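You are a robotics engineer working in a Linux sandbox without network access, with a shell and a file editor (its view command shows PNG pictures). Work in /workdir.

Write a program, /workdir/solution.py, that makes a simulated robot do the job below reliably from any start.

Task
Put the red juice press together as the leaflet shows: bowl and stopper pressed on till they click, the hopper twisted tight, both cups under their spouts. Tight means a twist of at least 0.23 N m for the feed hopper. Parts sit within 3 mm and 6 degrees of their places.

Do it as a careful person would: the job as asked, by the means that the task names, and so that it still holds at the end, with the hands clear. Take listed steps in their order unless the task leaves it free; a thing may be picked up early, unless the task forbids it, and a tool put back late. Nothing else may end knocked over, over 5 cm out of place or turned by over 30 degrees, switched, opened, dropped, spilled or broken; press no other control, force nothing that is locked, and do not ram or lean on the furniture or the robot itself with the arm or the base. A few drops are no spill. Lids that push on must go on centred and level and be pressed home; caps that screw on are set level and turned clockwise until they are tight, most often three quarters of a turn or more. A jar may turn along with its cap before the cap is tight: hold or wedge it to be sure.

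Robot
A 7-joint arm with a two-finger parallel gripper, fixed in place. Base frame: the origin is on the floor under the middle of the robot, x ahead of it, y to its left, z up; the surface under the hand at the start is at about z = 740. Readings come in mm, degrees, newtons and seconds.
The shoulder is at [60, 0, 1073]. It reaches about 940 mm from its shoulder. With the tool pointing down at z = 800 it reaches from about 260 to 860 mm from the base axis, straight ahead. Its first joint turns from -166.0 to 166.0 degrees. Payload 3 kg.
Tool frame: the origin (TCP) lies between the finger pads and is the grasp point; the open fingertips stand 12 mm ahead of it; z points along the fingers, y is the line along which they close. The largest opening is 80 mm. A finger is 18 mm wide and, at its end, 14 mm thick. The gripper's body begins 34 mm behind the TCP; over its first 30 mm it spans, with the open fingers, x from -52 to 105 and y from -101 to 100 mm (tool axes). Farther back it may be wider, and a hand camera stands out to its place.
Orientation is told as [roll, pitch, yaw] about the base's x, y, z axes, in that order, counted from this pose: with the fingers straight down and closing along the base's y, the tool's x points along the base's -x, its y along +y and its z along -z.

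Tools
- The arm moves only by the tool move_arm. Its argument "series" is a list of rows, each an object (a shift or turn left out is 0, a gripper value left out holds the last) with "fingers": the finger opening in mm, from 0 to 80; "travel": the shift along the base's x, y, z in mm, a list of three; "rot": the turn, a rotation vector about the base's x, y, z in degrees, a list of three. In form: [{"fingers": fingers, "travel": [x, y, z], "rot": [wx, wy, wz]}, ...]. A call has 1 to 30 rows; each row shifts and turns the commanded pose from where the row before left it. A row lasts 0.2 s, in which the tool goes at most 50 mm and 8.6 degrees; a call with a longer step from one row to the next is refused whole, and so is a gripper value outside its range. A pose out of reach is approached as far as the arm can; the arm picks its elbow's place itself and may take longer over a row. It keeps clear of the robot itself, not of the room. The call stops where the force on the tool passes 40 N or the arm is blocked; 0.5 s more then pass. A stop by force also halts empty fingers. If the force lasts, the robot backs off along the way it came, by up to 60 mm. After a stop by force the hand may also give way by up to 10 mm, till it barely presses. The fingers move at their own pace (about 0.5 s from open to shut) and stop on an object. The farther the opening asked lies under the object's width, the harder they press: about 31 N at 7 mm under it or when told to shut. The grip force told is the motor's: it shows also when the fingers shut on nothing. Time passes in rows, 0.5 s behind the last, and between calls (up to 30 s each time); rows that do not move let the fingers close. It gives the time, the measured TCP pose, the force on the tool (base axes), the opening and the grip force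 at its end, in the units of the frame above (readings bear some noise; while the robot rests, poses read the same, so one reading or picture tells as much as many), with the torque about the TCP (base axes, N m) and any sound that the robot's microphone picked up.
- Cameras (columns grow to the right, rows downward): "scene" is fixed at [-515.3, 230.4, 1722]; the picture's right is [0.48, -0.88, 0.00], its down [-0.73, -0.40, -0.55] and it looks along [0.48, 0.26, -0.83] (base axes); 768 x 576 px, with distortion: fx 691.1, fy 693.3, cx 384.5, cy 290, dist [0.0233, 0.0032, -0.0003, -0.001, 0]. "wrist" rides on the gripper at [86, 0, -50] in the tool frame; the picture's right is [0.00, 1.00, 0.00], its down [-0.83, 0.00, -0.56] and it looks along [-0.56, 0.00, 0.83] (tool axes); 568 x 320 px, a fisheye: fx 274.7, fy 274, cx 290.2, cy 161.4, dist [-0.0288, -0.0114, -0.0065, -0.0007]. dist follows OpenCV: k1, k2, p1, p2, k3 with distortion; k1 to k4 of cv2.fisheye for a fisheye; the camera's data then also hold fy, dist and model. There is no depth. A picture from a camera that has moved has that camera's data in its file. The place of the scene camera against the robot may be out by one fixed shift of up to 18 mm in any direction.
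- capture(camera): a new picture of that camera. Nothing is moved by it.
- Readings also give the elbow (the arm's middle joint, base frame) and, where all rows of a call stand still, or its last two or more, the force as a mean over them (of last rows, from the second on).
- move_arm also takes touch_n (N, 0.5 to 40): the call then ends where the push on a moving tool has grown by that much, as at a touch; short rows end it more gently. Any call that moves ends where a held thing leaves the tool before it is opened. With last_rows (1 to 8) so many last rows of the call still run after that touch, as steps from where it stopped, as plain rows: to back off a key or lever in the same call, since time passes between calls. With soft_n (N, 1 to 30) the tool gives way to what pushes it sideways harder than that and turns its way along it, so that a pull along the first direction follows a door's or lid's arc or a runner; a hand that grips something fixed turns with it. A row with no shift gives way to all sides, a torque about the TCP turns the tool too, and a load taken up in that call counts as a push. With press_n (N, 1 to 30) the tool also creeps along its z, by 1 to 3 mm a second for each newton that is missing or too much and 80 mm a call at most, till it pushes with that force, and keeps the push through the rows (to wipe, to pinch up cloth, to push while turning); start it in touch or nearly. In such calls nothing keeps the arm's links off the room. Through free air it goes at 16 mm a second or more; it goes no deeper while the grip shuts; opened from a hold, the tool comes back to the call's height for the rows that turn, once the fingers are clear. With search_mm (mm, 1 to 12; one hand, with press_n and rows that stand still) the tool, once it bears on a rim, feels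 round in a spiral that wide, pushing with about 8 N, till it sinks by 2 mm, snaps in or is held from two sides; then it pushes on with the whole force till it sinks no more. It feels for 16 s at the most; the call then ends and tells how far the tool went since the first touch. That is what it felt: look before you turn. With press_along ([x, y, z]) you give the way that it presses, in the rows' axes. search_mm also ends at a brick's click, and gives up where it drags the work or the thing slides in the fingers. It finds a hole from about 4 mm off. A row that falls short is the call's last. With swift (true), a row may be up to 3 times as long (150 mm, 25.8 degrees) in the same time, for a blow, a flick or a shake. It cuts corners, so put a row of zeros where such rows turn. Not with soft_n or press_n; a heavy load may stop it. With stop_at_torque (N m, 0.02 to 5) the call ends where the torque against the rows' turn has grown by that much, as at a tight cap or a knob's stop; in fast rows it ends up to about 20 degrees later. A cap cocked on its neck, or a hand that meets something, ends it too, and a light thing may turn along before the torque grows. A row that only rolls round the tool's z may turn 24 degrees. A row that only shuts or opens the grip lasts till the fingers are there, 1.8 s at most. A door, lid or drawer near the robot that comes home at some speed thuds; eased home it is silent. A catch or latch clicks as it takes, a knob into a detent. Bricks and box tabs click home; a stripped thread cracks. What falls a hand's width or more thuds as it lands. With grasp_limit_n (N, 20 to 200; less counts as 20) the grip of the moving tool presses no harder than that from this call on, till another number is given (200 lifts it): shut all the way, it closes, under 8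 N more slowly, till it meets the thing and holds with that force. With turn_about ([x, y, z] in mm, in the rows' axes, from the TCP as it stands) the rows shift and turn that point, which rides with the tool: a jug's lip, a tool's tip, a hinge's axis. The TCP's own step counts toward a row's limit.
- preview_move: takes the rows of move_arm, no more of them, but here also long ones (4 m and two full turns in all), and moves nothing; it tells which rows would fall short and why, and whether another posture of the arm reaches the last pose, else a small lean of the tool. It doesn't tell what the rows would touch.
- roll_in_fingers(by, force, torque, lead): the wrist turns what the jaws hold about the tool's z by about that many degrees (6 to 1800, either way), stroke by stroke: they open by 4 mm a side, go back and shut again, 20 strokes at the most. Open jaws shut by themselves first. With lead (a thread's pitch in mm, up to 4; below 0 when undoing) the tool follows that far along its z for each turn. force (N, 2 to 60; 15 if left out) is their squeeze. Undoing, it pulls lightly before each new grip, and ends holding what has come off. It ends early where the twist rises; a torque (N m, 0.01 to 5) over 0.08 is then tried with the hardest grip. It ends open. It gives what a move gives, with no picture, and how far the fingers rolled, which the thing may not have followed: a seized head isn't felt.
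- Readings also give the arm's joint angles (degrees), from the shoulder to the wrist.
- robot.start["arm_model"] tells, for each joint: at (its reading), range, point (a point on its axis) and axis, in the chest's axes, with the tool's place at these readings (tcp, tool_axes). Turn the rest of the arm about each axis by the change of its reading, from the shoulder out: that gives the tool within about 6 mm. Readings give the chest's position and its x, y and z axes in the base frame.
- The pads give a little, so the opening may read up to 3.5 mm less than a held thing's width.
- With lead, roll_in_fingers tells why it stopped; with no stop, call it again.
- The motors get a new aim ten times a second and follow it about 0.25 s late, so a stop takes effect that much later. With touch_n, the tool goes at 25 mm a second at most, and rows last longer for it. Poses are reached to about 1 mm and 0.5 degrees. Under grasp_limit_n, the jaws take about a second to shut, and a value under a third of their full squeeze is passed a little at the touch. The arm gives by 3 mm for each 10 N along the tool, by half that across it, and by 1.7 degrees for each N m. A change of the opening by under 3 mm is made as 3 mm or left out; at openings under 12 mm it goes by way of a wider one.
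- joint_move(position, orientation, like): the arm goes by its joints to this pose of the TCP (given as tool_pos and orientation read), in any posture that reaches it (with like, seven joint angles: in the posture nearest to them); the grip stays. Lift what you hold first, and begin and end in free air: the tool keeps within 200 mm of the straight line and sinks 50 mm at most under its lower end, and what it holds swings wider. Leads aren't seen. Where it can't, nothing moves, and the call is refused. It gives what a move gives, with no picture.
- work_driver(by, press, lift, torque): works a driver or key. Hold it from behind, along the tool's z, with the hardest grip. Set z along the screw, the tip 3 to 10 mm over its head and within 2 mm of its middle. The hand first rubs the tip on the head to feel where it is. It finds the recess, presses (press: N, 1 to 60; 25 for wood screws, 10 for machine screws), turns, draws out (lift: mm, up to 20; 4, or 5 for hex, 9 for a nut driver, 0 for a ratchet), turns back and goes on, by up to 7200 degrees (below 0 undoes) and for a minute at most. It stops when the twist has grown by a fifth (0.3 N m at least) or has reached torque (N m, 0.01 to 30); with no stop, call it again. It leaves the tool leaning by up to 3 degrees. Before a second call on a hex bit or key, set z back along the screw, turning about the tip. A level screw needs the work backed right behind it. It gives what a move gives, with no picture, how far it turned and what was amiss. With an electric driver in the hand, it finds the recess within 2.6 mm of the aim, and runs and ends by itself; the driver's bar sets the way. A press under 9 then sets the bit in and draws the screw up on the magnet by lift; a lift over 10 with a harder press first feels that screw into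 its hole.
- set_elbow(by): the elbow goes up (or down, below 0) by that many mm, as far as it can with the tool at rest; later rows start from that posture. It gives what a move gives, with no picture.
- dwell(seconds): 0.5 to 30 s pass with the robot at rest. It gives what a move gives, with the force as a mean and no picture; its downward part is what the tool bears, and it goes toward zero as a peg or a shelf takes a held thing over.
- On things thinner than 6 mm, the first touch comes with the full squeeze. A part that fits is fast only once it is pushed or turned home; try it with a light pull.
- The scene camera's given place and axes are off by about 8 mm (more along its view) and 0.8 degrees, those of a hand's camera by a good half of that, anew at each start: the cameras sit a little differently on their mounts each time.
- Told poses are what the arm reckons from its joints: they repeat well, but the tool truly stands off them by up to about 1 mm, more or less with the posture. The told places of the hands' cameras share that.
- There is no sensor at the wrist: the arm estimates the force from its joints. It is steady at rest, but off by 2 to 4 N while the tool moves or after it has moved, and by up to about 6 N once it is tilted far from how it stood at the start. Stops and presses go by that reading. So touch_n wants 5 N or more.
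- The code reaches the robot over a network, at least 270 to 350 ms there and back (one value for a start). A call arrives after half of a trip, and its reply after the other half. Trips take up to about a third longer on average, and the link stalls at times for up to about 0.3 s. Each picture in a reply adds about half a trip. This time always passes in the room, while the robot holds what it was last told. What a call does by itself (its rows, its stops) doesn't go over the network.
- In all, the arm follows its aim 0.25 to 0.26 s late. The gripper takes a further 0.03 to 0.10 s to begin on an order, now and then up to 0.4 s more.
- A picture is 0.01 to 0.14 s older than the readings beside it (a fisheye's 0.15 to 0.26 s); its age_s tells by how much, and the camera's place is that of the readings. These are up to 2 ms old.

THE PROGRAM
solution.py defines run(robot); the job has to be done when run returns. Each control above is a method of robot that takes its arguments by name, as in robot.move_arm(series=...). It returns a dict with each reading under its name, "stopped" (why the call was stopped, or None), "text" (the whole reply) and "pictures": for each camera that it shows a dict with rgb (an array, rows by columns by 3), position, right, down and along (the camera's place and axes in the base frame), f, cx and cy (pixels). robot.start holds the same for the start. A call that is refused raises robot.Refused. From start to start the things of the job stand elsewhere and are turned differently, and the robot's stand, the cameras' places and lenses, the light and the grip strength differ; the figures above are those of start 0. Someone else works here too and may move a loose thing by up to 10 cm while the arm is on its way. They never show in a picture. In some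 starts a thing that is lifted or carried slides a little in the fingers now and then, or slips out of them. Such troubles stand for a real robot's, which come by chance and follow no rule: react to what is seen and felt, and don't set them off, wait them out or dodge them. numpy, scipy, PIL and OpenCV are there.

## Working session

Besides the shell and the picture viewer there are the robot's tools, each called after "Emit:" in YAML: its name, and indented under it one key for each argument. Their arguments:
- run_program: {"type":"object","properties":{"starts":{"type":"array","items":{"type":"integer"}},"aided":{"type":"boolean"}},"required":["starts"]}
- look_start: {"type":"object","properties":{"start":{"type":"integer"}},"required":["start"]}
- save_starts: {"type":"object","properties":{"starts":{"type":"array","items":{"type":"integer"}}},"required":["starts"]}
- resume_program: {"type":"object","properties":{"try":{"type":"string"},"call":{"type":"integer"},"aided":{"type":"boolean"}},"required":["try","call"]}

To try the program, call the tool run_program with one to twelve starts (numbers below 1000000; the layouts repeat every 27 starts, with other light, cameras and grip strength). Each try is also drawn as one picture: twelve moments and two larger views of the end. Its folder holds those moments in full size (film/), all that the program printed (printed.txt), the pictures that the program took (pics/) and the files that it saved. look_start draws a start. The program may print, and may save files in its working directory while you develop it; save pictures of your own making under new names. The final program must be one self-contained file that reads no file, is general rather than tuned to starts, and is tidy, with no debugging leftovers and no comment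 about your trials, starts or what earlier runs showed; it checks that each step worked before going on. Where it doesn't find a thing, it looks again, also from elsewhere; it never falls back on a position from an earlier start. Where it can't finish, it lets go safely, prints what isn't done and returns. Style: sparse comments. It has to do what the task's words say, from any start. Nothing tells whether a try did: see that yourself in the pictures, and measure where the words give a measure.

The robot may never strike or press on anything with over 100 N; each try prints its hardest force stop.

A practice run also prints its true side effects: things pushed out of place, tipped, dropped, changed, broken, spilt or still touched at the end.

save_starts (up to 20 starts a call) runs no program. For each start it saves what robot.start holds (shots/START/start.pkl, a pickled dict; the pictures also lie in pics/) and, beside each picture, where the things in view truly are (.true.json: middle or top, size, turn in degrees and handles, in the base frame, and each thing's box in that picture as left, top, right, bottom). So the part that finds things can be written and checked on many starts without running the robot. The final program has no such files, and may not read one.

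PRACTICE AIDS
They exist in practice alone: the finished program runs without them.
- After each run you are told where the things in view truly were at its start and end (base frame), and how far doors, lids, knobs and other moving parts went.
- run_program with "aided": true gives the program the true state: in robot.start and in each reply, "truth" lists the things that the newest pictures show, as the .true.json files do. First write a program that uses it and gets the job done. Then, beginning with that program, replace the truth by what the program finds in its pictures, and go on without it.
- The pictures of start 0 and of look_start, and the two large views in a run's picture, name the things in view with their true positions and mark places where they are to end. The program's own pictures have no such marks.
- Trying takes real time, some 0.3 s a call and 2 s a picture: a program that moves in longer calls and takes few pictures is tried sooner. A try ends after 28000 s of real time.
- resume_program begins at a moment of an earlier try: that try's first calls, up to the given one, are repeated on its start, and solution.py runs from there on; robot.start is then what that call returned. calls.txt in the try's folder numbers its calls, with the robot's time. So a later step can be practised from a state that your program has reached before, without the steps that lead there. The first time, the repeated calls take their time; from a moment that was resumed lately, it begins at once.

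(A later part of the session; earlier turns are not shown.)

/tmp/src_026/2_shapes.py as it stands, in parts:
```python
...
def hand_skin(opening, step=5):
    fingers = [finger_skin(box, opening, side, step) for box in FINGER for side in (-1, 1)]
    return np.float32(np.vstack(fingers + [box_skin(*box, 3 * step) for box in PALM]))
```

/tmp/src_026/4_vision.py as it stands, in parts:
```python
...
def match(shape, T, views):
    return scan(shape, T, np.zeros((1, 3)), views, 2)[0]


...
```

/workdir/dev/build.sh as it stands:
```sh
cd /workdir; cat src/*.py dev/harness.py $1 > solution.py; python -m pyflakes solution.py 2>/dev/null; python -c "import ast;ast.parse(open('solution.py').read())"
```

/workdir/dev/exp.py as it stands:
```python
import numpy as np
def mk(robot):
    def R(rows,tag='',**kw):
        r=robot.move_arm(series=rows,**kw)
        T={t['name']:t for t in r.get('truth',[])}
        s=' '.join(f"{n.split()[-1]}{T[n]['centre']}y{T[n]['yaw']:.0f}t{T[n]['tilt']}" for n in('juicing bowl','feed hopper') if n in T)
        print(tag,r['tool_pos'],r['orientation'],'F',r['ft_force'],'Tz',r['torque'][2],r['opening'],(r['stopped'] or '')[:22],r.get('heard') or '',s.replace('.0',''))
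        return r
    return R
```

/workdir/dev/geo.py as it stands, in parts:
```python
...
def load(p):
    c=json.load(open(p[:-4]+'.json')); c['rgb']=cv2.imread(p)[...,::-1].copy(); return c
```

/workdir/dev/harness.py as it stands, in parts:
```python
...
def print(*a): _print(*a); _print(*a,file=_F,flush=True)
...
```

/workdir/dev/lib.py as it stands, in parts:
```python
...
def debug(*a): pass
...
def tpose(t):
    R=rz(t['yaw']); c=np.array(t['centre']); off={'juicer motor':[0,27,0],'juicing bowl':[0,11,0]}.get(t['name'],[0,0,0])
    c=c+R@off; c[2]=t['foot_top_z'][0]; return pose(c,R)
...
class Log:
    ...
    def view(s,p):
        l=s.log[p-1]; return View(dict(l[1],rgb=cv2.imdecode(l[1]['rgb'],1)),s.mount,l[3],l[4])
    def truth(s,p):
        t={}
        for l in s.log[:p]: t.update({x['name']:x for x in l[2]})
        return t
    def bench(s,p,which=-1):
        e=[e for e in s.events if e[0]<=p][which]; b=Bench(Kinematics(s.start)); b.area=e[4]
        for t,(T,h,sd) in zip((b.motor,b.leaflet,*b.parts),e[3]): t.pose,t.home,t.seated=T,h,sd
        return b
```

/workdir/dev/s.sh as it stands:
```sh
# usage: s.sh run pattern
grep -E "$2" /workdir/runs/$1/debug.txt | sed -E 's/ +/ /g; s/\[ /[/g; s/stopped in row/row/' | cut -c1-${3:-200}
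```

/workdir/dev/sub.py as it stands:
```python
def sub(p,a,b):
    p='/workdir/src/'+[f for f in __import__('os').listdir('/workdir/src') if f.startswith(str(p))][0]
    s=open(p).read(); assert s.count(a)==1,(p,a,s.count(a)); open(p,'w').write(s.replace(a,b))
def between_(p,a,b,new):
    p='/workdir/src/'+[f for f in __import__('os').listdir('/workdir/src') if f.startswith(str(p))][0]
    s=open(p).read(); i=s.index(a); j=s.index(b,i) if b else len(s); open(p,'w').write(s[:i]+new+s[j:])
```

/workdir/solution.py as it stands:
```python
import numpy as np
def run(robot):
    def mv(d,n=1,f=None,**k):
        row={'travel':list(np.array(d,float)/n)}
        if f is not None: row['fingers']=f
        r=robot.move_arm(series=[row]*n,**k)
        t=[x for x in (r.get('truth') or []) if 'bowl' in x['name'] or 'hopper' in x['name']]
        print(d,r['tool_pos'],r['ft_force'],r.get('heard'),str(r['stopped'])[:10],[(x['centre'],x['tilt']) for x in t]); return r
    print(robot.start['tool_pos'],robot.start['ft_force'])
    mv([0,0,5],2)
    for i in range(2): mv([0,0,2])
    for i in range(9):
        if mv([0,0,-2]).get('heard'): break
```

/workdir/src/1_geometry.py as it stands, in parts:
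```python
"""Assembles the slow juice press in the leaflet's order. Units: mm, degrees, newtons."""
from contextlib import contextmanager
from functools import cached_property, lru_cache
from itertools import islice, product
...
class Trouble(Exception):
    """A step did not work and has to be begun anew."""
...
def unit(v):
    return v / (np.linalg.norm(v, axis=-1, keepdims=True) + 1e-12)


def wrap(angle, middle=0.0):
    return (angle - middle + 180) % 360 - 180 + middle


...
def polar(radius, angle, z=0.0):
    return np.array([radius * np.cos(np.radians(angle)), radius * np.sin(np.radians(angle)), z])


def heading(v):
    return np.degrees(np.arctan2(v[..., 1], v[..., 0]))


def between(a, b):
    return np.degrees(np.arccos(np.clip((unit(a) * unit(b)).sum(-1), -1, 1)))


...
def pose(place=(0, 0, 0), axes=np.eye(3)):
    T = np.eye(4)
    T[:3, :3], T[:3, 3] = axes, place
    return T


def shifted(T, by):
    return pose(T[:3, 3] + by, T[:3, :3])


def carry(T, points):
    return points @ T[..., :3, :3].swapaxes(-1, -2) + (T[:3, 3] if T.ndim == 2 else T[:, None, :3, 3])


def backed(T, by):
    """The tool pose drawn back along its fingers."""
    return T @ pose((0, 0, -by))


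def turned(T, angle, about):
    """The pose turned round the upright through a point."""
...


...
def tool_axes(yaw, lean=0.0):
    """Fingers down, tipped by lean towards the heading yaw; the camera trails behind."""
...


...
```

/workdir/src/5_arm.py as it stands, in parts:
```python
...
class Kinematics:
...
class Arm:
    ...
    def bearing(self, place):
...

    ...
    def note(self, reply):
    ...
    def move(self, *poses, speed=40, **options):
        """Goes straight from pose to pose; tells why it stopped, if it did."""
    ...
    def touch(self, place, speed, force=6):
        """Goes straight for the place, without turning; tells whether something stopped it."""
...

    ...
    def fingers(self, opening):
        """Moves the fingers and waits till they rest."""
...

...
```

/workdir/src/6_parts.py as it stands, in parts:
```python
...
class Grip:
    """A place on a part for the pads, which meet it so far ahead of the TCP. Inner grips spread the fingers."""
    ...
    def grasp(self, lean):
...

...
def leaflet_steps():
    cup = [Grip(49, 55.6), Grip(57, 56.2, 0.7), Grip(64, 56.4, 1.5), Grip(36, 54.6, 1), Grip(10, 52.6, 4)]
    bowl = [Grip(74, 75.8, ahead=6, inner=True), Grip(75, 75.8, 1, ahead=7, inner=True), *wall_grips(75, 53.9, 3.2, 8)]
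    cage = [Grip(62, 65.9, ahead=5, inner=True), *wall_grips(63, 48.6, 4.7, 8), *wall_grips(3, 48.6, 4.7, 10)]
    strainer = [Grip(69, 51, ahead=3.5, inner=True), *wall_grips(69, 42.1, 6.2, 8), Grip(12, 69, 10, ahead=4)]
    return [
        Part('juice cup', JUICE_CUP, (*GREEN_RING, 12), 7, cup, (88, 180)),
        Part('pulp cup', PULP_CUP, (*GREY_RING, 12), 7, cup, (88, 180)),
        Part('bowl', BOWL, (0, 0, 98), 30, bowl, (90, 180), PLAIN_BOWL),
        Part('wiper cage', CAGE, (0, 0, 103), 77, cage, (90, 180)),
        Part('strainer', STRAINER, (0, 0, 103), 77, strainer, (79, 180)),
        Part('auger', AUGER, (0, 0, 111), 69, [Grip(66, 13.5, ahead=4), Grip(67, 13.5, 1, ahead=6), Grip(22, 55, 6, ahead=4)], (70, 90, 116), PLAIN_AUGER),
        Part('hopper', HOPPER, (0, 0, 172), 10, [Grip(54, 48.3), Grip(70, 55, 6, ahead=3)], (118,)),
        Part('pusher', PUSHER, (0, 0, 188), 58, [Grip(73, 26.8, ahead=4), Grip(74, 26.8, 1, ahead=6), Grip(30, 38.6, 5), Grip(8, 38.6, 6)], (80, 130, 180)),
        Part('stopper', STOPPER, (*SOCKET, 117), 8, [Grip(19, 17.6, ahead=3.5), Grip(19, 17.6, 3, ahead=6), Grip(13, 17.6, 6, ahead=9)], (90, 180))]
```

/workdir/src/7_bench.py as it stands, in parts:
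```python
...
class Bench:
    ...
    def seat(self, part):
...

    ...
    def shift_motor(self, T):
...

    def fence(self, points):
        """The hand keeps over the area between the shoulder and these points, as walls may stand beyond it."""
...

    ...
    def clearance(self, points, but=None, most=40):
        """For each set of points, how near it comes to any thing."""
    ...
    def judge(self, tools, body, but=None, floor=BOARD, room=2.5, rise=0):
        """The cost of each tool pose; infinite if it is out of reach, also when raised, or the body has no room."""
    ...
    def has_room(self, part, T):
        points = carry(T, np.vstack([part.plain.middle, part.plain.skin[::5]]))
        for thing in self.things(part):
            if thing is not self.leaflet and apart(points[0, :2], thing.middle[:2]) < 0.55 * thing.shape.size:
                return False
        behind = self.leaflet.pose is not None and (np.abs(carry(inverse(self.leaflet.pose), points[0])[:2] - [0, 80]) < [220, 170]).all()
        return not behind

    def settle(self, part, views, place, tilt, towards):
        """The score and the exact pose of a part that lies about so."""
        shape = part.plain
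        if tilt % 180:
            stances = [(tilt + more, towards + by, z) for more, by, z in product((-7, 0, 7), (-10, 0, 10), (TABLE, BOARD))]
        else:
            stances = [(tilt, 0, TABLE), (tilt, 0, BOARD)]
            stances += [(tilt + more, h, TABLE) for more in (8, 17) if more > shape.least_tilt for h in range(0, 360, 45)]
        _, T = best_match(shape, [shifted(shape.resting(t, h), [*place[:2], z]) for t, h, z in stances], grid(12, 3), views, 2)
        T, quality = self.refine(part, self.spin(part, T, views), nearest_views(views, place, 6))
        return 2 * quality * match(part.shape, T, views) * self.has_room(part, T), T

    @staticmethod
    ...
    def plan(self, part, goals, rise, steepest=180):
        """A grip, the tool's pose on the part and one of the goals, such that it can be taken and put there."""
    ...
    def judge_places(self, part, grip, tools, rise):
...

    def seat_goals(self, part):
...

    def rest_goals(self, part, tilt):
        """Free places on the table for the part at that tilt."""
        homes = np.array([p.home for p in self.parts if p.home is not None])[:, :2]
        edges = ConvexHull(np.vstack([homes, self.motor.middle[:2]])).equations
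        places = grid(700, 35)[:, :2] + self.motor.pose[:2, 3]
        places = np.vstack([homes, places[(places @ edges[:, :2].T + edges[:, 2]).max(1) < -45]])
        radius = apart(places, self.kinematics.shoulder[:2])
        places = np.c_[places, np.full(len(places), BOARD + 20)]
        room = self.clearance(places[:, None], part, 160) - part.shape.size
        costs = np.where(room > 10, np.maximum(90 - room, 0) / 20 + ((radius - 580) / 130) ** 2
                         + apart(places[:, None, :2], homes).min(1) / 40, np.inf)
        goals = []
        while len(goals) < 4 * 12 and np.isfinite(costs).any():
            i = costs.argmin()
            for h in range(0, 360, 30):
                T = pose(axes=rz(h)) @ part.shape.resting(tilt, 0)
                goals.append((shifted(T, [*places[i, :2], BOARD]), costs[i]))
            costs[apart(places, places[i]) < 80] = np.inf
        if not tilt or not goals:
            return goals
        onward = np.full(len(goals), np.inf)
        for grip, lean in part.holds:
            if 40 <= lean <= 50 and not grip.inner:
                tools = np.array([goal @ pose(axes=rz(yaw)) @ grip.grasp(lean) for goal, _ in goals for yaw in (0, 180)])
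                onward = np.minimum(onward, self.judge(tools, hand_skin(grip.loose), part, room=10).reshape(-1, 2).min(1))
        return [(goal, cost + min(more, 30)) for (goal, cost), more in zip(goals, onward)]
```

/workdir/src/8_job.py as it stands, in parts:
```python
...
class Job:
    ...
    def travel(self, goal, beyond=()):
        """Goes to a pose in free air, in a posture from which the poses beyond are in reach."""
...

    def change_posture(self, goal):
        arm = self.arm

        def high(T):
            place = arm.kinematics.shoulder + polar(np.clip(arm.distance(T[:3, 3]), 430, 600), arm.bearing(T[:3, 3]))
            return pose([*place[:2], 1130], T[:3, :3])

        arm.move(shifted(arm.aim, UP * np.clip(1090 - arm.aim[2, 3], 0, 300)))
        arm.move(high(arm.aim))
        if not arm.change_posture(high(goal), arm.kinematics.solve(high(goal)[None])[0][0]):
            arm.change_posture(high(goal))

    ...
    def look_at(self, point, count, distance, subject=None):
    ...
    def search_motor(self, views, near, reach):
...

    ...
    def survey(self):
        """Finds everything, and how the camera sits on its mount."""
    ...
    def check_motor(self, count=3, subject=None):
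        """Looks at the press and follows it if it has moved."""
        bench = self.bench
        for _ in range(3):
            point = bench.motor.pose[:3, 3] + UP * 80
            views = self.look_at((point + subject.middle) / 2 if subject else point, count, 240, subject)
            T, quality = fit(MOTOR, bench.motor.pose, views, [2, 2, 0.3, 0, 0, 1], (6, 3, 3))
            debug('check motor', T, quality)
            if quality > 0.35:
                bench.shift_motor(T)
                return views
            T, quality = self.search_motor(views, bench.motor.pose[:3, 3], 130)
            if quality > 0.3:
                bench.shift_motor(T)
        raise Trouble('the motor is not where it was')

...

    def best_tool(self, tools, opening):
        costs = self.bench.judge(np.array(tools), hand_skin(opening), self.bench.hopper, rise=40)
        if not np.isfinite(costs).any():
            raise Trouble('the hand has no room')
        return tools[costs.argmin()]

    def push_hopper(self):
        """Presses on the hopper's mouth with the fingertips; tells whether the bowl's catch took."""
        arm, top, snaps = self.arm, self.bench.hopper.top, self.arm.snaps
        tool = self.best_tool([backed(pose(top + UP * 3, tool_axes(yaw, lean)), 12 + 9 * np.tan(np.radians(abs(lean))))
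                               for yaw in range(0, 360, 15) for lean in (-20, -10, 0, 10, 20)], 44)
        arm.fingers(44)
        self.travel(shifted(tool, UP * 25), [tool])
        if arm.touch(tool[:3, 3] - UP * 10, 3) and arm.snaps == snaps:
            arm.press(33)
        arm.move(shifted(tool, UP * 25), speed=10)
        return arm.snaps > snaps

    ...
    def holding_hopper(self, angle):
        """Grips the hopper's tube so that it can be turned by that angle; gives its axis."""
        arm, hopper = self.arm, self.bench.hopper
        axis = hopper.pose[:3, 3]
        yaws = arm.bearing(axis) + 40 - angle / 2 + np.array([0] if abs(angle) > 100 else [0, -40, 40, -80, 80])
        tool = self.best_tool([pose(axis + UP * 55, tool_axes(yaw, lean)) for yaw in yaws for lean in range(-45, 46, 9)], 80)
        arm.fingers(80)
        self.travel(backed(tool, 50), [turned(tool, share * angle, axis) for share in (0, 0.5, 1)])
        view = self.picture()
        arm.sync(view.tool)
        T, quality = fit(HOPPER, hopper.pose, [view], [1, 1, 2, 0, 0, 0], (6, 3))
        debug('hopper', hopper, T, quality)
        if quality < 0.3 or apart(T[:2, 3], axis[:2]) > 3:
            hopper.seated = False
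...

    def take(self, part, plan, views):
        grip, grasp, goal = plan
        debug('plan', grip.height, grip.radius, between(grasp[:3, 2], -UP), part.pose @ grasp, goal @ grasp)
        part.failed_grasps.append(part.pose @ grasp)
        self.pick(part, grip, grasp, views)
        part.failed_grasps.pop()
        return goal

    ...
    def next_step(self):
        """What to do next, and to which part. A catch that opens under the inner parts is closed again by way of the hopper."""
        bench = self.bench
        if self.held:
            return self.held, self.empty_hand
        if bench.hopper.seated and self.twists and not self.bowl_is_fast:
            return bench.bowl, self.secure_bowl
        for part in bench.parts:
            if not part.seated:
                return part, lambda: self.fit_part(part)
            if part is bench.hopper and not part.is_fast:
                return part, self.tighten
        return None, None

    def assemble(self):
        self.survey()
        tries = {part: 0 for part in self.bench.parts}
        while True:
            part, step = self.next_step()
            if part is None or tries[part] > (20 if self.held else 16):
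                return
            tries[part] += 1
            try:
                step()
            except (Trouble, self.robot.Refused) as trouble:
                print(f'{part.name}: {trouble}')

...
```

View /workdir/dev/a.png

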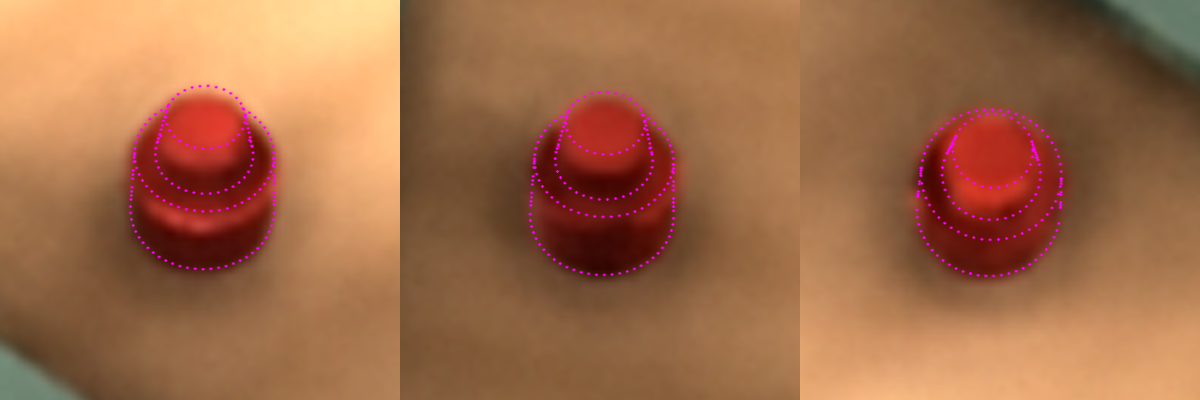

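```bash
cd /workdir; cat > dev/t22.py <<'E'
exec(open('/workdir/dev/lib.py').read())
import glob
for f in sorted(glob.glob('/workdir/runs/0[23]*/log2.pkl')):
    run=f.split('/')[-2]; 
    try: L=Log(run)
    except Exception: continue
    for e in [e for e in L.events if e[1][:2]==['locate','stopper']][:2]:
        p=e[0]; b=L.bench(p-3); part=b.parts[-1]; t=L.truth(p).get('spout stopper')
        if not t or p<4: continue
        views=[L.view(q) for q in (p-2,p-1,p)]; c=np.r_[t['centre'][:2],745]; out=[]
        for st in ((0,0),(180,0)):
            s,T=b.settle(part,views,c,*st); out.append((round(s,2),round(carry(T,part.shape.skin)[:,2].min(),1),round(between(T[:3,2],UP))))
        print(run,t['centre'][2],t['tilt'],[tuple(map(float,o)) for o in out])
E
python dev/t22.py
```

```text
022_start26 759.0 0 [(0.67, 748.0, 0.0), (0.1, 748.0, 180.0)]
022_start26 759.0 0 [(0.74, 748.1, 0.0), (0.32, 754.9, 180.0)]
024_start26 759.0 0 [(0.77, 747.6, 0.0), (0.24, 748.2, 180.0)]
024_start26 759.0 0 [(0.72, 747.4, 0.0), (0.14, 747.8, 180.0)]
024_start28 751.0 0 [(0.72, 740.0, 0.0), (0.31, 747.8, 180.0)]
024_start28 751.0 0 [(0.83, 740.4, 0.0), (0.44, 747.8, 180.0)]
024_start33 759.0 0 [(0.8, 747.5, 0.0), (0.15, 748.1, 180.0)]
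024_start33 759.0 0 [(0.64, 747.4, 0.0), (0.18, 748.2, 180.0)]
024_start36 759.0 0 [(0.81, 747.9, 0.0), (0.4, 754.5, 180.0)]
024_start36 759.0 0 [(0.7, 747.6, 0.0), (0.13, 748.1, 180.0)]
026_start1 751.0 0 [(0.74, 739.7, 0.0), (0.26, 747.9, 180.0)]
026_start1 759.0 0 [(0.58, 747.6, 0.0), (0.14, 747.9, 180.0)]
026_start3 759.0 0 [(0.79, 748.2, 0.0), (0.13, 747.9, 180.0)]
026_start4 759.0 0 [(0.78, 748.9, 0.0), (0.17, 748.2, 180.0)]
035_start54 759.0 0 [(0.63, 747.4, 0.0), (0.33, 748.4, 180.0)]
035_start54 759.0 0 [(0.6, 747.4, 0.0), (0.32, 748.4, 180.0)]
035_start56 759.0 0 [(0.75, 747.0, 0.0), (0.19, 748.3, 180.0)]
035_start56 759.0 0 [(0.68, 747.1, 0.0), (0.19, 748.2, 180.0)]
035_start71 751.0 180 [(0.57, 732.8, 0.0), (0.52, 739.5, 180.0)]
035_start71 751.0 180 [(0.57, 732.0, 0.0), (0.48, 739.3, 180.0)]
```

```bash
cd /workdir; cat > /tmp/e4.py <<'E'
exec(open('/workdir/dev/sub.py').read())
sub(1,"from functools import","from copy import copy\nfrom functools import")
sub(7,'''            for _ in range(3):
                stance = stances[scores.argmax()]''','''            scores += [tilt % 180 == 0 for tilt, _ in stances]
            for _ in range(4):
                stance = stances[scores.argmax()]''')
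sub(7,'''        return 2 * quality * match(part.shape, T, views) * self.has_room(part, T), T
''','''        # The head of an upturned stopper alone passes for an upright one.
        weight = 2.9 if shape is STOPPER and T[2, 2] < -0.9 else 2
        return weight * quality * match(part.shape, T, views) * self.has_room(part, T), T
''')
sub(7,"        return not behind\n","        return not behind and points[:, 2].min() > TABLE - 6\n")
sub(7,'''    def rest_goals(self, part, tilt):''','''    def seats_in_reach(self, motor):
        """Whether the hand gets at the seats beside the axis, in their turn, with the motor standing so."""
        trial = copy(self)
        trial.motor, trial.parts = copy(self.motor), []
        trial.motor.pose = motor
        for part in self.parts:
            if part.seat[:2, 3].any():
                grip = part.grips[0]
                grasps = [grip.grasp(lean) for hold, lean in part.holds if hold is grip and abs(lean) <= 35]
                tools = np.array([goal @ grasp for goal, _ in trial.seat_goals(part) for grasp in grasps])
                if not np.isfinite(trial.judge_places(part, grip, tools, part.entry + 40)).any():
                    return False
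            trial.parts.append(copy(part))
            trial.parts[-1].pose = trial.seat(part)
        return True

    def rest_goals(self, part, tilt):''')
E
python /tmp/e4.py; cat > dev/t23.py <<'E'
exec(open('/workdir/dev/lib.py').read())
import json
b=None
for n in range(27):
    st=pickle.load(open(f'/workdir/shots/{n}/start.pkl','rb'))
    tr={t['name']:t for t in (lambda j: j if isinstance(j,list) else j['things'])(json.load(open(glob.glob(f'/workdir/shots/{n}/pics/*scene*.true.json')[0])))}
    if b is None: b=Bench(Kinematics(st))
    b.kinematics=Kinematics(st)
    if 'juicer motor' not in tr: print(n,'no motor'); continue
    M=tpose(tr['juicer motor']); M[2,3]=740; b.motor.pose=M; p=M[:3,3]; be=heading(p-b.kinematics.shoulder)
    b.fence([p+polar(400,a) for a in range(0,360,45)])
    t=time.time(); out=[d for d in (0,10,20,40) if b.seats_in_reach(shifted(M,polar(d,be)))]
    print(n,round(np.linalg.norm((p-b.kinematics.shoulder)[:2])),round(be),'rel yaw',round(wrap(heading(M[:3,0])-be+90)),out,round(time.time()-t,1))
    if 0 not in out or 10 not in out:
        for d in (0,15,30,45): print('   ',d,[a for a in range(-25,26,5) if b.seats_in_reach(turned(shifted(M,polar(-d,be)),a,p+polar(-d,be)))])
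E
python dev/t23.py
```

```text
0 515 89 rel yaw 1 [0, 10, 20, 40] 4.3
1 580 50 rel yaw 175 [0, 10, 20, 40] 4.5
2 763 54 rel yaw -103 [] 0.4
    0 []
    15 []
    30 [25]
    45 [20, 25]
3 702 59 rel yaw -11 [0, 10, 20, 40] 4.6
4 648 -40 rel yaw -5 [0, 10, 20, 40] 4.3
5 594 18 rel yaw -15 [0, 10, 20, 40] 4.3
6 622 55 rel yaw -10 [0, 10, 20, 40] 4.1
7 582 92 rel yaw -9 [0, 10, 20, 40] 4.2
8 685 56 rel yaw 84 [0, 10, 20, 40] 4.7
9 685 62 rel yaw -12 [0, 10, 20, 40] 4.6
10 655 58 rel yaw -10 [0, 10, 20, 40] 4.7
11 627 74 rel yaw 56 [0, 10, 20, 40] 4.7
12 757 49 rel yaw -2 [0, 10, 20, 40] 4.7
13 694 53 rel yaw -11 [0, 10, 20, 40] 4.5
14 637 49 rel yaw -97 [0, 10, 20, 40] 4.5
15 634 64 rel yaw -20 [0, 10, 20, 40] 4.5
16 587 52 rel yaw -8 [0, 10, 20, 40] 4.6
17 557 -45 rel yaw -89 [0, 10, 20, 40] 4.6
18 624 58 rel yaw 56 [0, 10, 20, 40] 4.7
19 675 56 rel yaw -3 [0, 10, 20, 40] 4.7
20 638 55 rel yaw -5 [0, 10, 20, 40] 4.4
21 648 56 rel yaw 170 [0, 10, 20, 40] 4.3
22 591 58 rel yaw -98 [0, 10, 20, 40] 4.8
23 633 52 rel yaw 92 [0, 10, 20, 40] 4.6
24 682 59 rel yaw -15 [0, 10, 20, 40] 4.6
25 622 50 rel yaw -175 [0, 10, 20, 40] 4.5
26 571 58 rel yaw 69 [0, 10, 20, 40] 4.3
```

```bash
cd /workdir; for r in runs/*/; do if grep -q -i "shaft\|drag" $r/solution.py 2>/dev/null && [ $(wc -l < $r/solution.py) -lt 200 ]; then echo $r; fi; done; grep -l "855" runs/*/solution.py | head; ls runs | tr '\n' ' '
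```

```text
runs/014_start7/solution.py
002_start1 004_start0 005_start0 006_start0 007_start0 008_start0 009_start0 010_start13 011_start26 012_start26 013_start26 014_start7 015_start27 015_start29 016_start28 016_start30 016_start31 016_start32 016_start33 016_start34 016_start35 016_start37 016_start38 016_start42 016_start43 016_start44 017_start26 018_start26 019_start26 019_start28 019_start33 019_start36 020_start26 021_start26 022_start26 023_start26 024_start26 024_start28 024_start33 024_start36 025_start36 026_start1 026_start3 026_start4 026_start5 027_start5 028_start5 029_start5 030_start5 031_start1 032_start1 033_start1 034_start1 035_start54 035_start56 035_start71 036_start54 037_start54 
```

```bash
cd /workdir; grep -n -B12 -A22 "855" runs/014_start7/solution.py | cut -c1-220 | tail -45; tail -25 runs/014_start7/printed.txt | cut -c1-200
```

```text
20-        p=C(n)
21-        for dy in (0,90,-90):
22-            R=down(az(p)+dy); pv([([*p[:2],1000],R),([*p[:2],813],R)])
23-    pv([([900,500,900],down(30))])
24-    p=C('juice cup')
25-    for j3 in (None,0,40,80):
26-        try:
27-            q,_=kin.ik(np.array([*p[:2],950.]),down(az(p))); q[2]=j3 or 0; q[0]-=q[2]
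28-            kw={} if j3 is None else {'like':list(q)}
29-            r=robot.joint_move(position=[*p[:2],950],orientation=euler(down(az(p))),**kw); a.p=np.array([*p[:2],950.]); a.R=down(az(p)); print(j3,r['joint angles'],r['time'],r['tool_pos'])
30-            pv([([*p[:2],813],a.R)])
31-        except robot.Refused as e: print(j3,'refused',e)
32:    a.go([*ax,1000],down(az(ax)),fingers=40); print(a.last['joint angles']); a.z(855); a.grip(0)
33-    u=np.array([*(np.array([60,0])-ax),0]); u/=np.linalg.norm(u)
34-    for i in range(6): a.rows([{'travel':list(u*2)}]+[{'travel':[0,0,0]}]*2)
35-    a.cap('wrist','motor')
PV [-264.  353.  813.] 0.24 {'every row is in reach': ''} 
PV [-264.  353.  813.] 0.25 {'would fall short': "row 1, 2 (row 1: the arm would meet the robot's body; short by 9.0 mm and 1.0 degrees; another posture of the arm reaches the last pose)"} 
PV [-380.  421.  813.] 0.12 {'every row is in reach': ''} 
PV [-380.  421.  813.] 0.39 {'every row is in reach': ''} 
PV [-380.  421.  813.] 0.13 {'every row is in reach': ''} 
PV [-344.  628.  813.] 0.12 {'every row is in reach': ''} 
PV [-344.  628.  813.] 0.12 {'every row is in reach': ''} 
PV [-344.  628.  813.] 0.12 {'every row is in reach': ''} 
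PV [900. 500. 900.] 0.33 {'would fall short': 'row 1 (row 1: the arm is stretched; short by 229.0 mm and 16.0 degrees; no clear posture reaches the last pose from here)'} 
None [44.1, 58.2, 94.7, 134.6, -63.4, 71.4, 43.0] 11.4 [-263.3, 352.9, 950.3]
PV [-264.  353.  813.] 0.36 {'every row is in reach': ''} 
0 refused it found no way there; nothing moved
40 refused it found no way there; nothing moved
80 refused it found no way there; nothing moved
2 go [  38.3  581.8 1000. ] {} -> [38.1, 581.1, 1000.4] [-0.2, 0.1, 92.3] F [0.0, -0.7, -1.7] [0.03, 0.01, 0.02] 40.2 0.0 |  {}
[20.4, 58.9, 90.8, 111.8, -60.6, 79.8, 37.4]
3 go [ 38.3 581.8 855. ] {} -> [38.4, 582.1, 855.8] [-0.2, 0.1, 92.3] F [-0.4, 0.8, -1.0] [-0.08, 0.03, 0.02] 40.2 0.0 |  {}
4 grip 0 -> [38.0, 582.1, 855.8] [-0.1, 0.1, 92.3] F [-1.7, 0.6, -1.1] [-0.06, 0.04, 0.03] 10.5 35.7 |  {}
5 rows {'travel': [np.float64(0.07457709310102344), np.float64(-1.9986090806319783), np.float64(0.0)]} x3 {} -> [38.0, 582.1, 855.8] [0.0, 0.1, 92.2] F [-3.7, 7.6, -1.1] [-0.14, -0.01, 0.01] 10.5 36.1
6 rows {'travel': [np.float64(0.07457709310102344), np.float64(-1.9986090806319783), np.float64(0.0)]} x3 {} -> [38.5, 581.0, 855.7] [0.0, 0.0, 92.0] F [-3.7, 11.5, -0.6] [-0.08, 0.07, -0.19] 10.5 35.
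7 rows {'travel': [np.float64(0.07457709310102344), np.float64(-1.9986090806319783), np.float64(0.0)]} x3 {} -> [39.1, 579.3, 855.8] [0.0, 0.0, 91.9] F [-5.0, 11.7, -1.7] [0.06, 0.05, -0.17] 10.5 35.8
8 rows {'travel': [np.float64(0.07457709310102344), np.float64(-1.9986090806319783), np.float64(0.0)]} x3 {} -> [39.1, 577.1, 855.7] [0.0, -0.1, 91.9] F [-3.5, 10.9, -1.6] [-0.06, 0.03, -0.21] 10.5 35
9 rows {'travel': [np.float64(0.07457709310102344), np.float64(-1.9986090806319783), np.float64(0.0)]} x3 {} -> [39.6, 575.5, 855.7] [0.0, -0.1, 91.9] F [-1.5, 11.6, -1.7] [0.05, 0.17, -0.26] 10.5 36.
10 rows {'travel': [np.float64(0.07457709310102344), np.float64(-1.9986090806319783), np.float64(0.0)]} x3 {} -> [39.8, 572.7, 855.8] [0.0, 0.0, 91.9] F [-1.3, 11.3, -1.2] [-0.03, 0.13, -0.19] 10.5 36
      {'name': 'juicer motor', 'centre': [37.0, 546.0, 804.0], 'size': [224.0, 200.0, 129.0], 'yaw': -6.0, 'tilt': 0, 'foot_top_z': [740.0, 869.0]}
```

```bash
cd /workdir; python - <<'E'
s=open('dev/mkresume.py').read()
print(s.count('e[1][1]'))
E
cat > dev/mkresume.py <<'E'
exec(open('/workdir/dev/lib.py').read())
import base64,re
L=Log(sys.argv[1]); k=[i for i,e in enumerate(L.events) if ' '.join(str(x) for x in e[1][:2]).startswith(sys.argv[2])][int(sys.argv[3]) if len(sys.argv)>3 else 0]; e=L.events[k]
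line=[l for l in open(f'/workdir/runs/{sys.argv[1]}/debug.txt') if l.startswith('  [') and ' p' in l[:12]][k]; print(line[:100])
state=[(T,h,sd) for T,h,sd in e[3]]
blob=base64.b64encode(pickle.dumps((L.start,L.mount,state,e[4]))).decode()
name=str(e[1][1]) if isinstance(e[1][1],str) else ''
open('/workdir/dev/resume.py','w').write(f'''
import base64
_st,_mount,_state,_area=_pk.loads(base64.b64decode("{blob}"))
_K=Kinematics
def Kinematics(start): return _K(_st)
def _survey(self):
    b=self.bench; self.mount[:]=_mount; b.area=_area
    for t,(T,h,sd) in zip((b.motor,b.leaflet,*b.parts),_state): t.pose,t.home,t.seated=T,h,sd
    for p in b.parts: p.is_fast=p.is_fast or (p.seated and not (p.name=='hopper' and p.name=='{name}'))
    self.twists=int(b.hopper.is_fast)
    if {e[1][0]=='survey'}: b.fence([p.home for p in b.parts if p.home is not None] + [b.motor.pose[:3,3] + polar(110, angle) for angle in range(0, 360, 45)])
    self.arm.note(self.robot.move_arm(series=[{{}}])); self.arm.aim=self.arm.tool
Job.survey=_survey
''')
E
python dev/mkresume.py 035_start56 survey -1; cat dev/resume.py > dev/exp.py; cat >> dev/exp.py <<'E'
def _exp(self):
    self.survey(); arm,b=self.arm,self.bench; p=b.motor.pose[:3,3]; be=arm.bearing(p)
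    tool=pose(p+UP*115,tool_axes(be+30,0)); arm.fingers(35); self.travel(backed(tool,40),[tool]); arm.touch(tool[:3,3],5); arm.fingers(0)
    def rep():
        t=[t for t in arm.reply['truth'] if 'motor' in t['name']]; print(arm.reply['tool_pos'],arm.reply['orientation'],arm.force,arm.reply['torque'],arm.reply['opening'],[(x['centre'],x['yaw'],x['tilt']) for x in t])
    rep()
    for k in range(7):
        T=arm.aim; arm.move(*[shifted(turned(T,1.25*i,T[:3,3]),polar(-1.4*i,be)) for i in range(1,9)]); rep()
    arm.fingers(35); arm.move(backed(arm.aim,60),speed=10); rep()
Job.assemble=_exp
E
sh dev/build.sh dev/exp.py
```

```text
2
  [44 p15 58s c22] survey pusher <[697.5 460.4 747.7] [ 0. -0. -0.] err[-0.5  0.4 -0.3] tilt 0/0> 0.
```

Emit:
resume_program:
  try: "035_start56"
  call: 44
  aided: true

```text
start 56: the program ran to its end; ended at 97 s after 18 calls; force stops 0; side effects: none; picture: runs/038_start56/film.png
truly, at the start (base frame, mm): juicer motor middle [493.0, 636.0, 804.0], turned -139.0 degrees; juice cup middle [164.0, 614.0, 784.0], turned 137.0 degrees; pulp cup middle [499.0, 315.0, 784.0], turned -92.0 degrees; wiper cage middle [89.0, 819.0, 781.0], turned -61.0 degrees; strainer basket middle [716.0, 164.0, 782.0], turned -130.0 degrees; auger middle [602.0, 514.0, 776.0], turned 128.0 degrees; pusher middle [698.0, 460.0, 788.0], turned -52.0 degrees; juicing bowl middle [324.0, 808.0, 789.0], turned -44.0 degrees; feed hopper middle [791.0, 321.0, 785.0], turned -119.0 degrees; spout stopper middle [240.0, 735.0, 759.0], turned 73.0 degrees
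truly, at the end (base frame, mm): juicer motor middle [448.0, 581.0, 804.0], turned -142.0 degrees; juice cup middle [164.0, 614.0, 784.0], turned 137.0 degrees; pulp cup middle [499.0, 315.0, 784.0], turned -92.0 degrees; wiper cage middle [89.0, 819.0, 781.0], turned -61.0 degrees; strainer basket middle [716.0, 164.0, 782.0], turned -130.0 degrees; auger middle [602.0, 514.0, 776.0], turned 128.0 degrees; pusher middle [698.0, 460.0, 788.0], turned -52.0 degrees; juicing bowl middle [324.0, 808.0, 789.0], turned -44.0 degrees; feed hopper middle [791.0, 321.0, 785.0], turned -119.0 degrees; spout stopper middle [240.0, 735.0, 759.0], turned 73.0 degrees; white draining board middle [676.0, 341.0, 744.0], turned -52.0 degrees; teal draining board middle [240.0, 757.0, 744.0], turned -45.0 degrees; juicer leaflet middle [558.0, 921.0, 873.0], turned -43.0 degrees
[510.8, 616.7, 856.2] [0.0, -0.3, 83.6] [-1.4 -2.2  3.4] [-0.05, 0.1, -0.05] 11.0 [([493.0, 636.0, 804.0], -139.0, 0)]
[507.2, 610.2, 856.2] [0.0, -0.5, 93.3] [11.  13.6 -0.5] [-0.29, 0.21, -0.17] 11.5 [([490.0, 630.0, 804.0], -139.0, 0)]
[501.3, 599.9, 856.2] [0.0, -0.3, 103.2] [9.5 7.8 0.4] [-0.37, 0.37, -0.19] 11.5 [([484.0, 622.0, 804.0], -141.0, 0)]
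[496.0, 591.8, 856.2] [-0.1, -0.4, 113.5] [10.2 10.8  1.1] [-0.43, 0.14, -0.06] 11.0 [([479.0, 615.0, 804.0], -143.0, 0)]
[489.5, 582.2, 856.4] [-0.1, -0.5, 123.5] [ 8.5  6.4 -0.1] [-0.24, 0.11, 0.12] 10.1 [([473.0, 606.0, 804.0], -146.0, 0)]
[481.8, 574.5, 856.3] [-0.2, -0.1, 133.2] [6.8 8.  1.2] [-0.35, 0.22, -0.23] 10.6 [([464.0, 599.0, 804.0], -144.0, 0)]
[475.1, 566.2, 856.2] [-0.1, -0.4, 143.1] [ 9.5 11.7 -0.1] [-0.17, 0.29, -0.34] 11.0 [([456.0, 590.0, 804.0], -143.0, 0)]
[468.8, 557.7, 856.3] [-0.1, -0.1, 153.0] [ 8.9 11.2  0.9] [-0.43, 0.22, -0.32] 11.5 [([448.0, 581.0, 804.0], -142.0, 0)]
[465.8, 554.8, 914.0] [-0.1, -0.1, 153.8] [ 0.1 -0.5 -0.7] [0.05, 0.19, -0.18] 35.5 [([448.0, 581.0, 804.0], -142.0, 0)]
Not done: juice cup, pulp cup, bowl, wiper cage, strainer, auger, hopper, pusher, stopper
```

```bash
cd /workdir; cat > /tmp/e5.py <<'E'
exec(open('/workdir/dev/sub.py').read())
sub(1,"from contextlib import","from collections import Counter\nfrom contextlib import")
sub(8,'''    def best_tool(self, tools, opening):
        costs = self.bench.judge(np.array(tools), hand_skin(opening), self.bench.hopper, rise=40)
        if not np.isfinite(costs).any():
            raise Trouble('the hand has no room')
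        return tools[costs.argmin()]

''','')
sub(8,'''    def change_posture(self, goal):''','''    def best_tool(self, tools, opening, subject):
        costs = self.bench.judge(np.array(tools), hand_skin(opening), subject, rise=40)
        if not np.isfinite(costs).any():
            raise Trouble('the hand has no room')
        return tools[costs.argmin()]

    def change_posture(self, goal):''')
sub(8,'''        arm, top, snaps = self.arm, self.bench.hopper.top, self.arm.snaps
        tool = self.best_tool([backed(pose(top + UP * 3,''','''        arm, hopper, snaps = self.arm, self.bench.hopper, self.arm.snaps
        tool = self.best_tool([backed(pose(hopper.top + UP * 3,''')
sub(8,"(-20, -10, 0, 10, 20)], 44)","(-20, -10, 0, 10, 20)], 44, hopper)")
sub(8,"range(-45, 46, 9)], 80)","range(-45, 46, 9)], 80, hopper)")
sub(8,'''    def take(self, part, plan, views):''','''    def draw_motor_near(self):
        """Drags the motor by its shaft till all its seats are in reach."""
        arm, bench, motor = self.arm, self.bench, self.bench.motor
        place = motor.pose[:3, 3]
        shifts = (polar(-length, arm.bearing(place) + side) for length in range(40, 161, 20) for side in (0, -25, 25))
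        shift = next((by for by in shifts if bench.clearance(carry(motor.pose, MOTOR.skin)[None] + by, motor)[0] > 10
                      and bench.seats_in_reach(shifted(motor.pose, by - 20 * unit(by)))), None)
        if shift is None:
            raise Trouble('there is no room to draw it nearer')
        tool = self.best_tool([pose(place + UP * 116, tool_axes(arm.bearing(place), lean)) for lean in (0, 10, 20)], 35, motor)
        arm.fingers(35)
        self.travel(backed(tool, 40), [tool, shifted(tool, shift)])
        if not arm.touch(tool[:3, 3], 5):
            arm.fingers(0)
            if arm.reply['opening'] > 8:
                arm.move(shifted(tool, shift), speed=2)
                bench.shift_motor(shifted(motor.pose, (arm.tool - tool)[:3, 3] * [1, 1, 0]))
            arm.fingers(35)
        arm.move(backed(arm.aim, 50), speed=12)
        self.check_motor(4, True)

    def take(self, part, plan, views):''')
sub(8,"        self.check_motor(4, True)\n","        motor.pose, _ = self.search_motor(self.look_at(motor.middle, 3, 260), motor.pose[:3, 3], 24)\n        self.check_motor(4)\n")
sub(8,'''        for part in bench.parts:
            if not part.seated:
                return part, lambda''','''        if not any(part.seated for part in bench.parts) and not bench.seats_in_reach(bench.motor.pose):
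            return bench.motor, self.draw_motor_near
        for part in bench.parts:
            if not part.seated:
                return part, lambda''')
sub(8,"tries = {part: 0 for part in self.bench.parts}","tries = Counter()")
E
python /tmp/e5.py; python dev/mkresume.py 035_start71 "verify pusher" 0; sh dev/build.sh dev/resume.py
```

```text
  [379 p88 672s c73] verify pusher <[ 457.  -391.3  926.3] [ -0.2  -0.1 136.2] err[-0.1 -0.4 -1.7] t
```

Emit:
resume_program:
  try: "035_start71"
  call: 379
  aided: true

```text
start 71: the program ran to its end; ended at 911 s after 158 calls; force stops 0; side effects: none; picture: runs/039_start71/film.png
truly, at the start (base frame, mm): juicer motor middle [476.0, -371.0, 804.0], turned 136.0 degrees; juice cup middle [514.0, -168.0, 784.0], turned -49.0 degrees; pulp cup middle [222.0, -373.0, 781.0], turned -57.0 degrees; wiper cage middle [727.0, -10.0, 781.0], turned 174.0 degrees; strainer basket middle [151.0, -651.0, 785.0], turned -157.0 degrees; auger middle [264.0, -476.0, 784.0], turned -3.0 degrees; pusher middle [400.0, -587.0, 788.0], turned -71.0 degrees; juicing bowl middle [816.0, -209.0, 789.0], turned -122.0 degrees; feed hopper middle [330.0, -757.0, 785.0], turned 27.0 degrees; spout stopper middle [668.0, -377.0, 751.0], turned -163.0 degrees; white draining board middle [251.0, -605.0, 744.0], turned -136.0 degrees
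truly, at the end (base frame, mm): juicer motor middle [476.0, -371.0, 804.0], turned 136.0 degrees; juice cup middle [563.0, -379.0, 788.0], turned -62.0 degrees; pulp cup middle [464.0, -285.0, 788.0], turned 65.0 degrees; pusher middle [457.0, -391.0, 968.0], turned 156.0 degrees; juicing bowl middle [465.0, -382.0, 879.0], turned 136.0 degrees; feed hopper middle [457.0, -391.0, 949.0], turned -61.0 degrees; spout stopper middle [668.0, -377.0, 751.0], turned -163.0 degrees; juicer leaflet middle [868.0, -505.0, 873.0], turned -127.0 degrees; teal draining board middle [689.0, -173.0, 744.0], turned -128.0 degrees
stopper: the hand cannot take it where it is
stopper: the hand cannot take it where it is
stopper: the hand cannot take it where it is
stopper: the hand cannot take it where it is
stopper: the hand cannot take it where it is
stopper: the hand cannot take it where it is
stopper: the hand cannot take it where it is
stopper: the hand cannot take it where it is
stopper: the hand cannot take it where it is
stopper: the hand cannot take it where it is
stopper: the hand cannot take it where it is
stopper: the hand cannot take it where it is
stopper: the hand cannot take it where it is
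stopper: the hand cannot take it where it is
stopper: the hand cannot take it where it is
stopper: the hand cannot take it where it is
stopper: the hand cannot take it where it is
Not done: stopper
```

```bash
cd /workdir; sh dev/s.sh 039_start71 "locate" 150 | head -2; cat > dev/t20.py <<'E'
exec(open('/workdir/dev/lib.py').read())
L=Log('039_start71'); b=L.bench(4); part=b.parts[-1]
if part.pose is None or part.pose[2,2]>0: part.pose=[e for e in L.events if e[1][0]=='locate'][0][1][2]
print(part.pose[:3,3],part.pose[2,2], b.area is None)
for rest in (0,90):
    g=b.rest_goals(part,rest); print(rest,len(g),[round(float(c),1) for _,c in g][:24])
for grip in part.grips:
    for lean in (180,170,160,150,140,130):
        tools=np.array([part.pose@pose(axes=rz(y))@grip.grasp(lean) for y in range(0,360,15)])
        c=b.judge(tools,hand_skin(grip.loose),part,carry(part.pose,part.shape.skin)[:,2].min(),rise=120)
        low=carry(tools,hand_skin(grip.loose))[...,2].min()
        print(grip.height,grip.ahead,lean,np.isfinite(c).sum(),round(float(low),1))
E
python dev/t20.py
```

```text
 [12 p3 688s c3] locate stopper <[666.8 -377. 761.4] [-0. -0. 0.] err[-1.2 -0. -0.6] tilt 180/180> 0.75
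 [22 p6 703s c6] locate stopper <[666.8 -377.2 761.5] [-0. -0. -0.] err[-1.2 -0.2 -0.5] tilt 180/180> 0.88
[ 666.81 -377.03  761.42] -1.0 False
0 48 [0.2, 0.2, 0.2, 0.2, 0.2, 0.2, 0.2, 0.2, 0.2, 0.2, 0.2, 0.2, 0.3, 0.3, 0.3, 0.3, 0.3, 0.3, 0.3, 0.3, 0.3, 0.3, 0.3, 0.3]
90 48 [30.2, 30.2, 30.2, 30.2, 30.2, 30.2, 7.3, 7.3, 7.3, 7.3, 8.9, 30.2, 8.9, 7.4, 30.3, 30.3, 30.3, 15.5, 14.1, 15.5, 16.4, 30.3, 30.3, 11.1]
19 3.5 180 0 733.9
19 3.5 170 0 732.5
19 3.5 160 0 731.4
19 3.5 150 0 730.6
19 3.5 140 0 730.1
19 3.5 130 0 730.1
19 6 180 0 736.4
19 6 170 0 734.9
19 6 160 0 733.7
19 6 150 0 732.7
19 6 140 0 732.0
19 6 130 0 731.7
13 9 180 8 745.4
13 9 170 8 743.9
13 9 160 9 742.5
13 9 150 3 741.3
13 9 140 0 740.3
13 9 130 0 739.6
```

```bash
cd /workdir; python - <<'E'
exec(open('/workdir/dev/sub.py').read())
sub(6,"Grip(13, 17.6, 6, ahead=9)","Grip(12.5, 17.6, 6, ahead=10.5)")
E
sh dev/build.sh dev/resume.py
```

```text
(no output)
```

Emit:
resume_program:
  try: "035_start71"
  call: 379
  aided: true

```text
start 71: the program ran to its end; ended at 916 s after 158 calls; force stops 0; side effects: none; picture: runs/040_start71/film.png
truly, at the start (base frame, mm): juicer motor middle [476.0, -371.0, 804.0], turned 136.0 degrees; juice cup middle [514.0, -168.0, 784.0], turned -49.0 degrees; pulp cup middle [222.0, -373.0, 781.0], turned -57.0 degrees; wiper cage middle [727.0, -10.0, 781.0], turned 174.0 degrees; strainer basket middle [151.0, -651.0, 785.0], turned -157.0 degrees; auger middle [264.0, -476.0, 784.0], turned -3.0 degrees; pusher middle [400.0, -587.0, 788.0], turned -71.0 degrees; juicing bowl middle [816.0, -209.0, 789.0], turned -122.0 degrees; feed hopper middle [330.0, -757.0, 785.0], turned 27.0 degrees; spout stopper middle [668.0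, -377.0, 751.0], turned -163.0 degrees; white draining board middle [251.0, -605.0, 744.0], turned -136.0 degrees
truly, at the end (base frame, mm): juicer motor middle [476.0, -371.0, 804.0], turned 136.0 degrees; juice cup middle [563.0, -379.0, 788.0], turned -62.0 degrees; pulp cup middle [464.0, -285.0, 788.0], turned 65.0 degrees; pusher middle [457.0, -391.0, 968.0], turned 156.0 degrees; juicing bowl middle [465.0, -382.0, 879.0], turned 136.0 degrees; feed hopper middle [457.0, -391.0, 949.0], turned -61.0 degrees; spout stopper middle [668.0, -377.0, 751.0], turned -163.0 degrees; juicer leaflet middle [868.0, -505.0, 873.0], turned -127.0 degrees; teal draining board middle [689.0, -173.0, 744.0], turned -128.0 degrees
stopper: the hand cannot take it where it is
stopper: the hand cannot take it where it is
stopper: the hand cannot take it where it is
stopper: the hand cannot take it where it is
stopper: the hand cannot take it where it is
stopper: the hand cannot take it where it is
stopper: the hand cannot take it where it is
stopper: the hand cannot take it where it is
stopper: the hand cannot take it where it is
stopper: the hand cannot take it where it is
stopper: the hand cannot take it where it is
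stopper: the hand cannot take it where it is
stopper: the hand cannot take it where it is
stopper: the hand cannot take it where it is
stopper: the hand cannot take it where it is
stopper: the hand cannot take it where it is
stopper: the hand cannot take it where it is
Not done: stopper
```

```bash
cd /workdir; sh dev/s.sh 040_start71 "locate|plan|gripped|inspect|lowered|SLIDE|HEARD|STOP|^[a-z]|search" 170 | head -50
```

```text
 [12 p3 688s c3] locate stopper <[666.9 -377.3 761.4] [0. -0. -0.] err[-1.1 -0.3 -0.6] tilt 180/180> 0.74
stopper: the hand cannot take it where it is
 [22 p6 703s c6] locate stopper <[667. -377.3 761.4] [-0. -0. -0.] err[-1. -0.3 -0.6] tilt 180/180> 0.85
stopper: the hand cannot take it where it is
 [31 p9 717s c10] locate stopper <[667. -377.3 761.4] [-0. -0. -0.] err[-1. -0.3 -0.6] tilt 180/180> 0.88
stopper: the hand cannot take it where it is
 [40 p12 730s c13] locate stopper <[666.9 -377.2 761.4] [0. -0. 0.] err[-1.1 -0.2 -0.6] tilt 180/180> 0.79
stopper: the hand cannot take it where it is
 [49 p15 744s c17] locate stopper <[667. -377.1 761.4] [-0. -0. -0.] err[-1. -0.1 -0.6] tilt 180/180> 0.74
stopper: the hand cannot take it where it is
 [58 p18 758s c20] locate stopper <[666.9 -377.3 761.4] [-0. -0. -0.] err[-1.1 -0.3 -0.6] tilt 180/180> 0.81
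stopper: the hand cannot take it where it is
 [67 p21 771s c24] locate stopper <[667. -377.2 761.5] [0. -0. -0.] err[-1. -0.2 -0.5] tilt 180/180> 0.76
stopper: the hand cannot take it where it is
 [76 p24 785s c27] locate stopper <[666.9 -377.2 761.5] [0. -0. -0.] err[-1.1 -0.2 -0.5] tilt 180/180> 0.73
stopper: the hand cannot take it where it is
 [85 p27 799s c31] locate stopper <[667.1 -377.3 761.5] [-0. -0. -0.] err[-0.9 -0.3 -0.5] tilt 180/180> 0.78
stopper: the hand cannot take it where it is
 [94 p30 813s c34] locate stopper <[667.2 -377.2 761.3] [0. -0. -0.] err[-0.8 -0.2 -0.7] tilt 180/180> 0.82
stopper: the hand cannot take it where it is
 [103 p33 826s c38] locate stopper <[667. -377.1 761.4] [0. -0. -0.] err[-1. -0.1 -0.6] tilt 180/180> 0.78
stopper: the hand cannot take it where it is
 [112 p36 840s c41] locate stopper <[667.1 -377.2 761.4] [0. -0. 0.] err[-0.9 -0.2 -0.6] tilt 180/180> 0.80
stopper: the hand cannot take it where it is
 [121 p39 854s c45] locate stopper <[667. -377.2 761.4] [0. -0. -0.] err[-1. -0.2 -0.6] tilt 180/180> 0.84
stopper: the hand cannot take it where it is
 [130 p42 868s c48] locate stopper <[666.9 -377.5 761.5] [-0. -0. 0.] err[-1.1 -0.5 -0.5] tilt 180/180> 0.79
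stopper: the hand cannot take it where it is
 [139 p45 881s c52] locate stopper <[666.8 -377. 761.5] [-0. -0. -0.] err[-1.2 -0. -0.5] tilt 180/180> 0.78
stopper: the hand cannot take it where it is
 [148 p48 895s c55] locate stopper <[667. -377.1 761.4] [-0. -0. 0.] err[-1. -0.1 -0.6] tilt 180/180> 0.87
stopper: the hand cannot take it where it is
 [157 p51 909s c59] locate stopper <[667. -377.1 761.4] [-0. -0. -0.] err[-1. -0.1 -0.6] tilt 180/180> 0.87
stopper: the hand cannot take it where it is
```

```bash
cd /workdir; cat > dev/t20.py <<'E'
exec(open('/workdir/dev/lib.py').read())
L=Log('040_start71'); b=L.bench(4); part=b.parts[-1]
part.pose=[e for e in L.events if e[1][0]=='locate'][0][1][2]
grip=part.grips[2]; print([int(l) for g,l in part.holds if g is grip])
for lean in (150,140,130,-140,-130):
    tools=np.array([part.pose@pose(axes=rz(y))@grip.grasp(lean) for y in range(0,360,15)])
    c=b.judge(tools,hand_skin(grip.loose),part,carry(part.pose,part.shape.skin)[:,2].min(),rise=120)
    sk=carry(tools,hand_skin(grip.loose)); low=sk[...,2].min(); i=np.unravel_index(sk[...,2].argmin(),sk.shape[:2])
    print(lean,np.isfinite(c).sum(),round(float(low),1),hand_skin(grip.loose)[i[1]])
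    tools=np.array([g@pose(axes=rz(y))@grip.grasp(lean) for g,_ in b.rest_goals(part,90) for y in range(0,360,15)])
    c=b.judge_places(part,grip,tools,60); print('   place',np.isfinite(c).sum(),between(tools[:,:3,2],-UP).min())
print(b.plan(part,b.rest_goals(part,90),60))
E
python dev/t20.py
```

```text
[-170, -160, -150, -140, -130, -120, -110, -100, -90, -80, -70, -60, -50, -45, -40, -35, -30, -25, -20, -15, -10, -5, 0, 5, 10, 15, 20, 25, 30, 35, 40, 45, 50, 60, 70, 80, 90, 100, 110, 120, 130, 140, 150, 160, 170, 180]
150 3 743.1 [ -9.  -32.8  12. ]
   place 0 60.00000000006619
140 3 741.9 [ -9.  -32.8  12. ]
   place 0 50.000000000096165
130 3 741.0 [ -9.  -32.8  12. ]
   place 0 40.00000000013658
-140 0 724.3 [108.  15. -48.]
   place 51 50.000000000096165
-130 0 703.8 [108.  15. -48.]
   place 56 40.00000000013658
None
```

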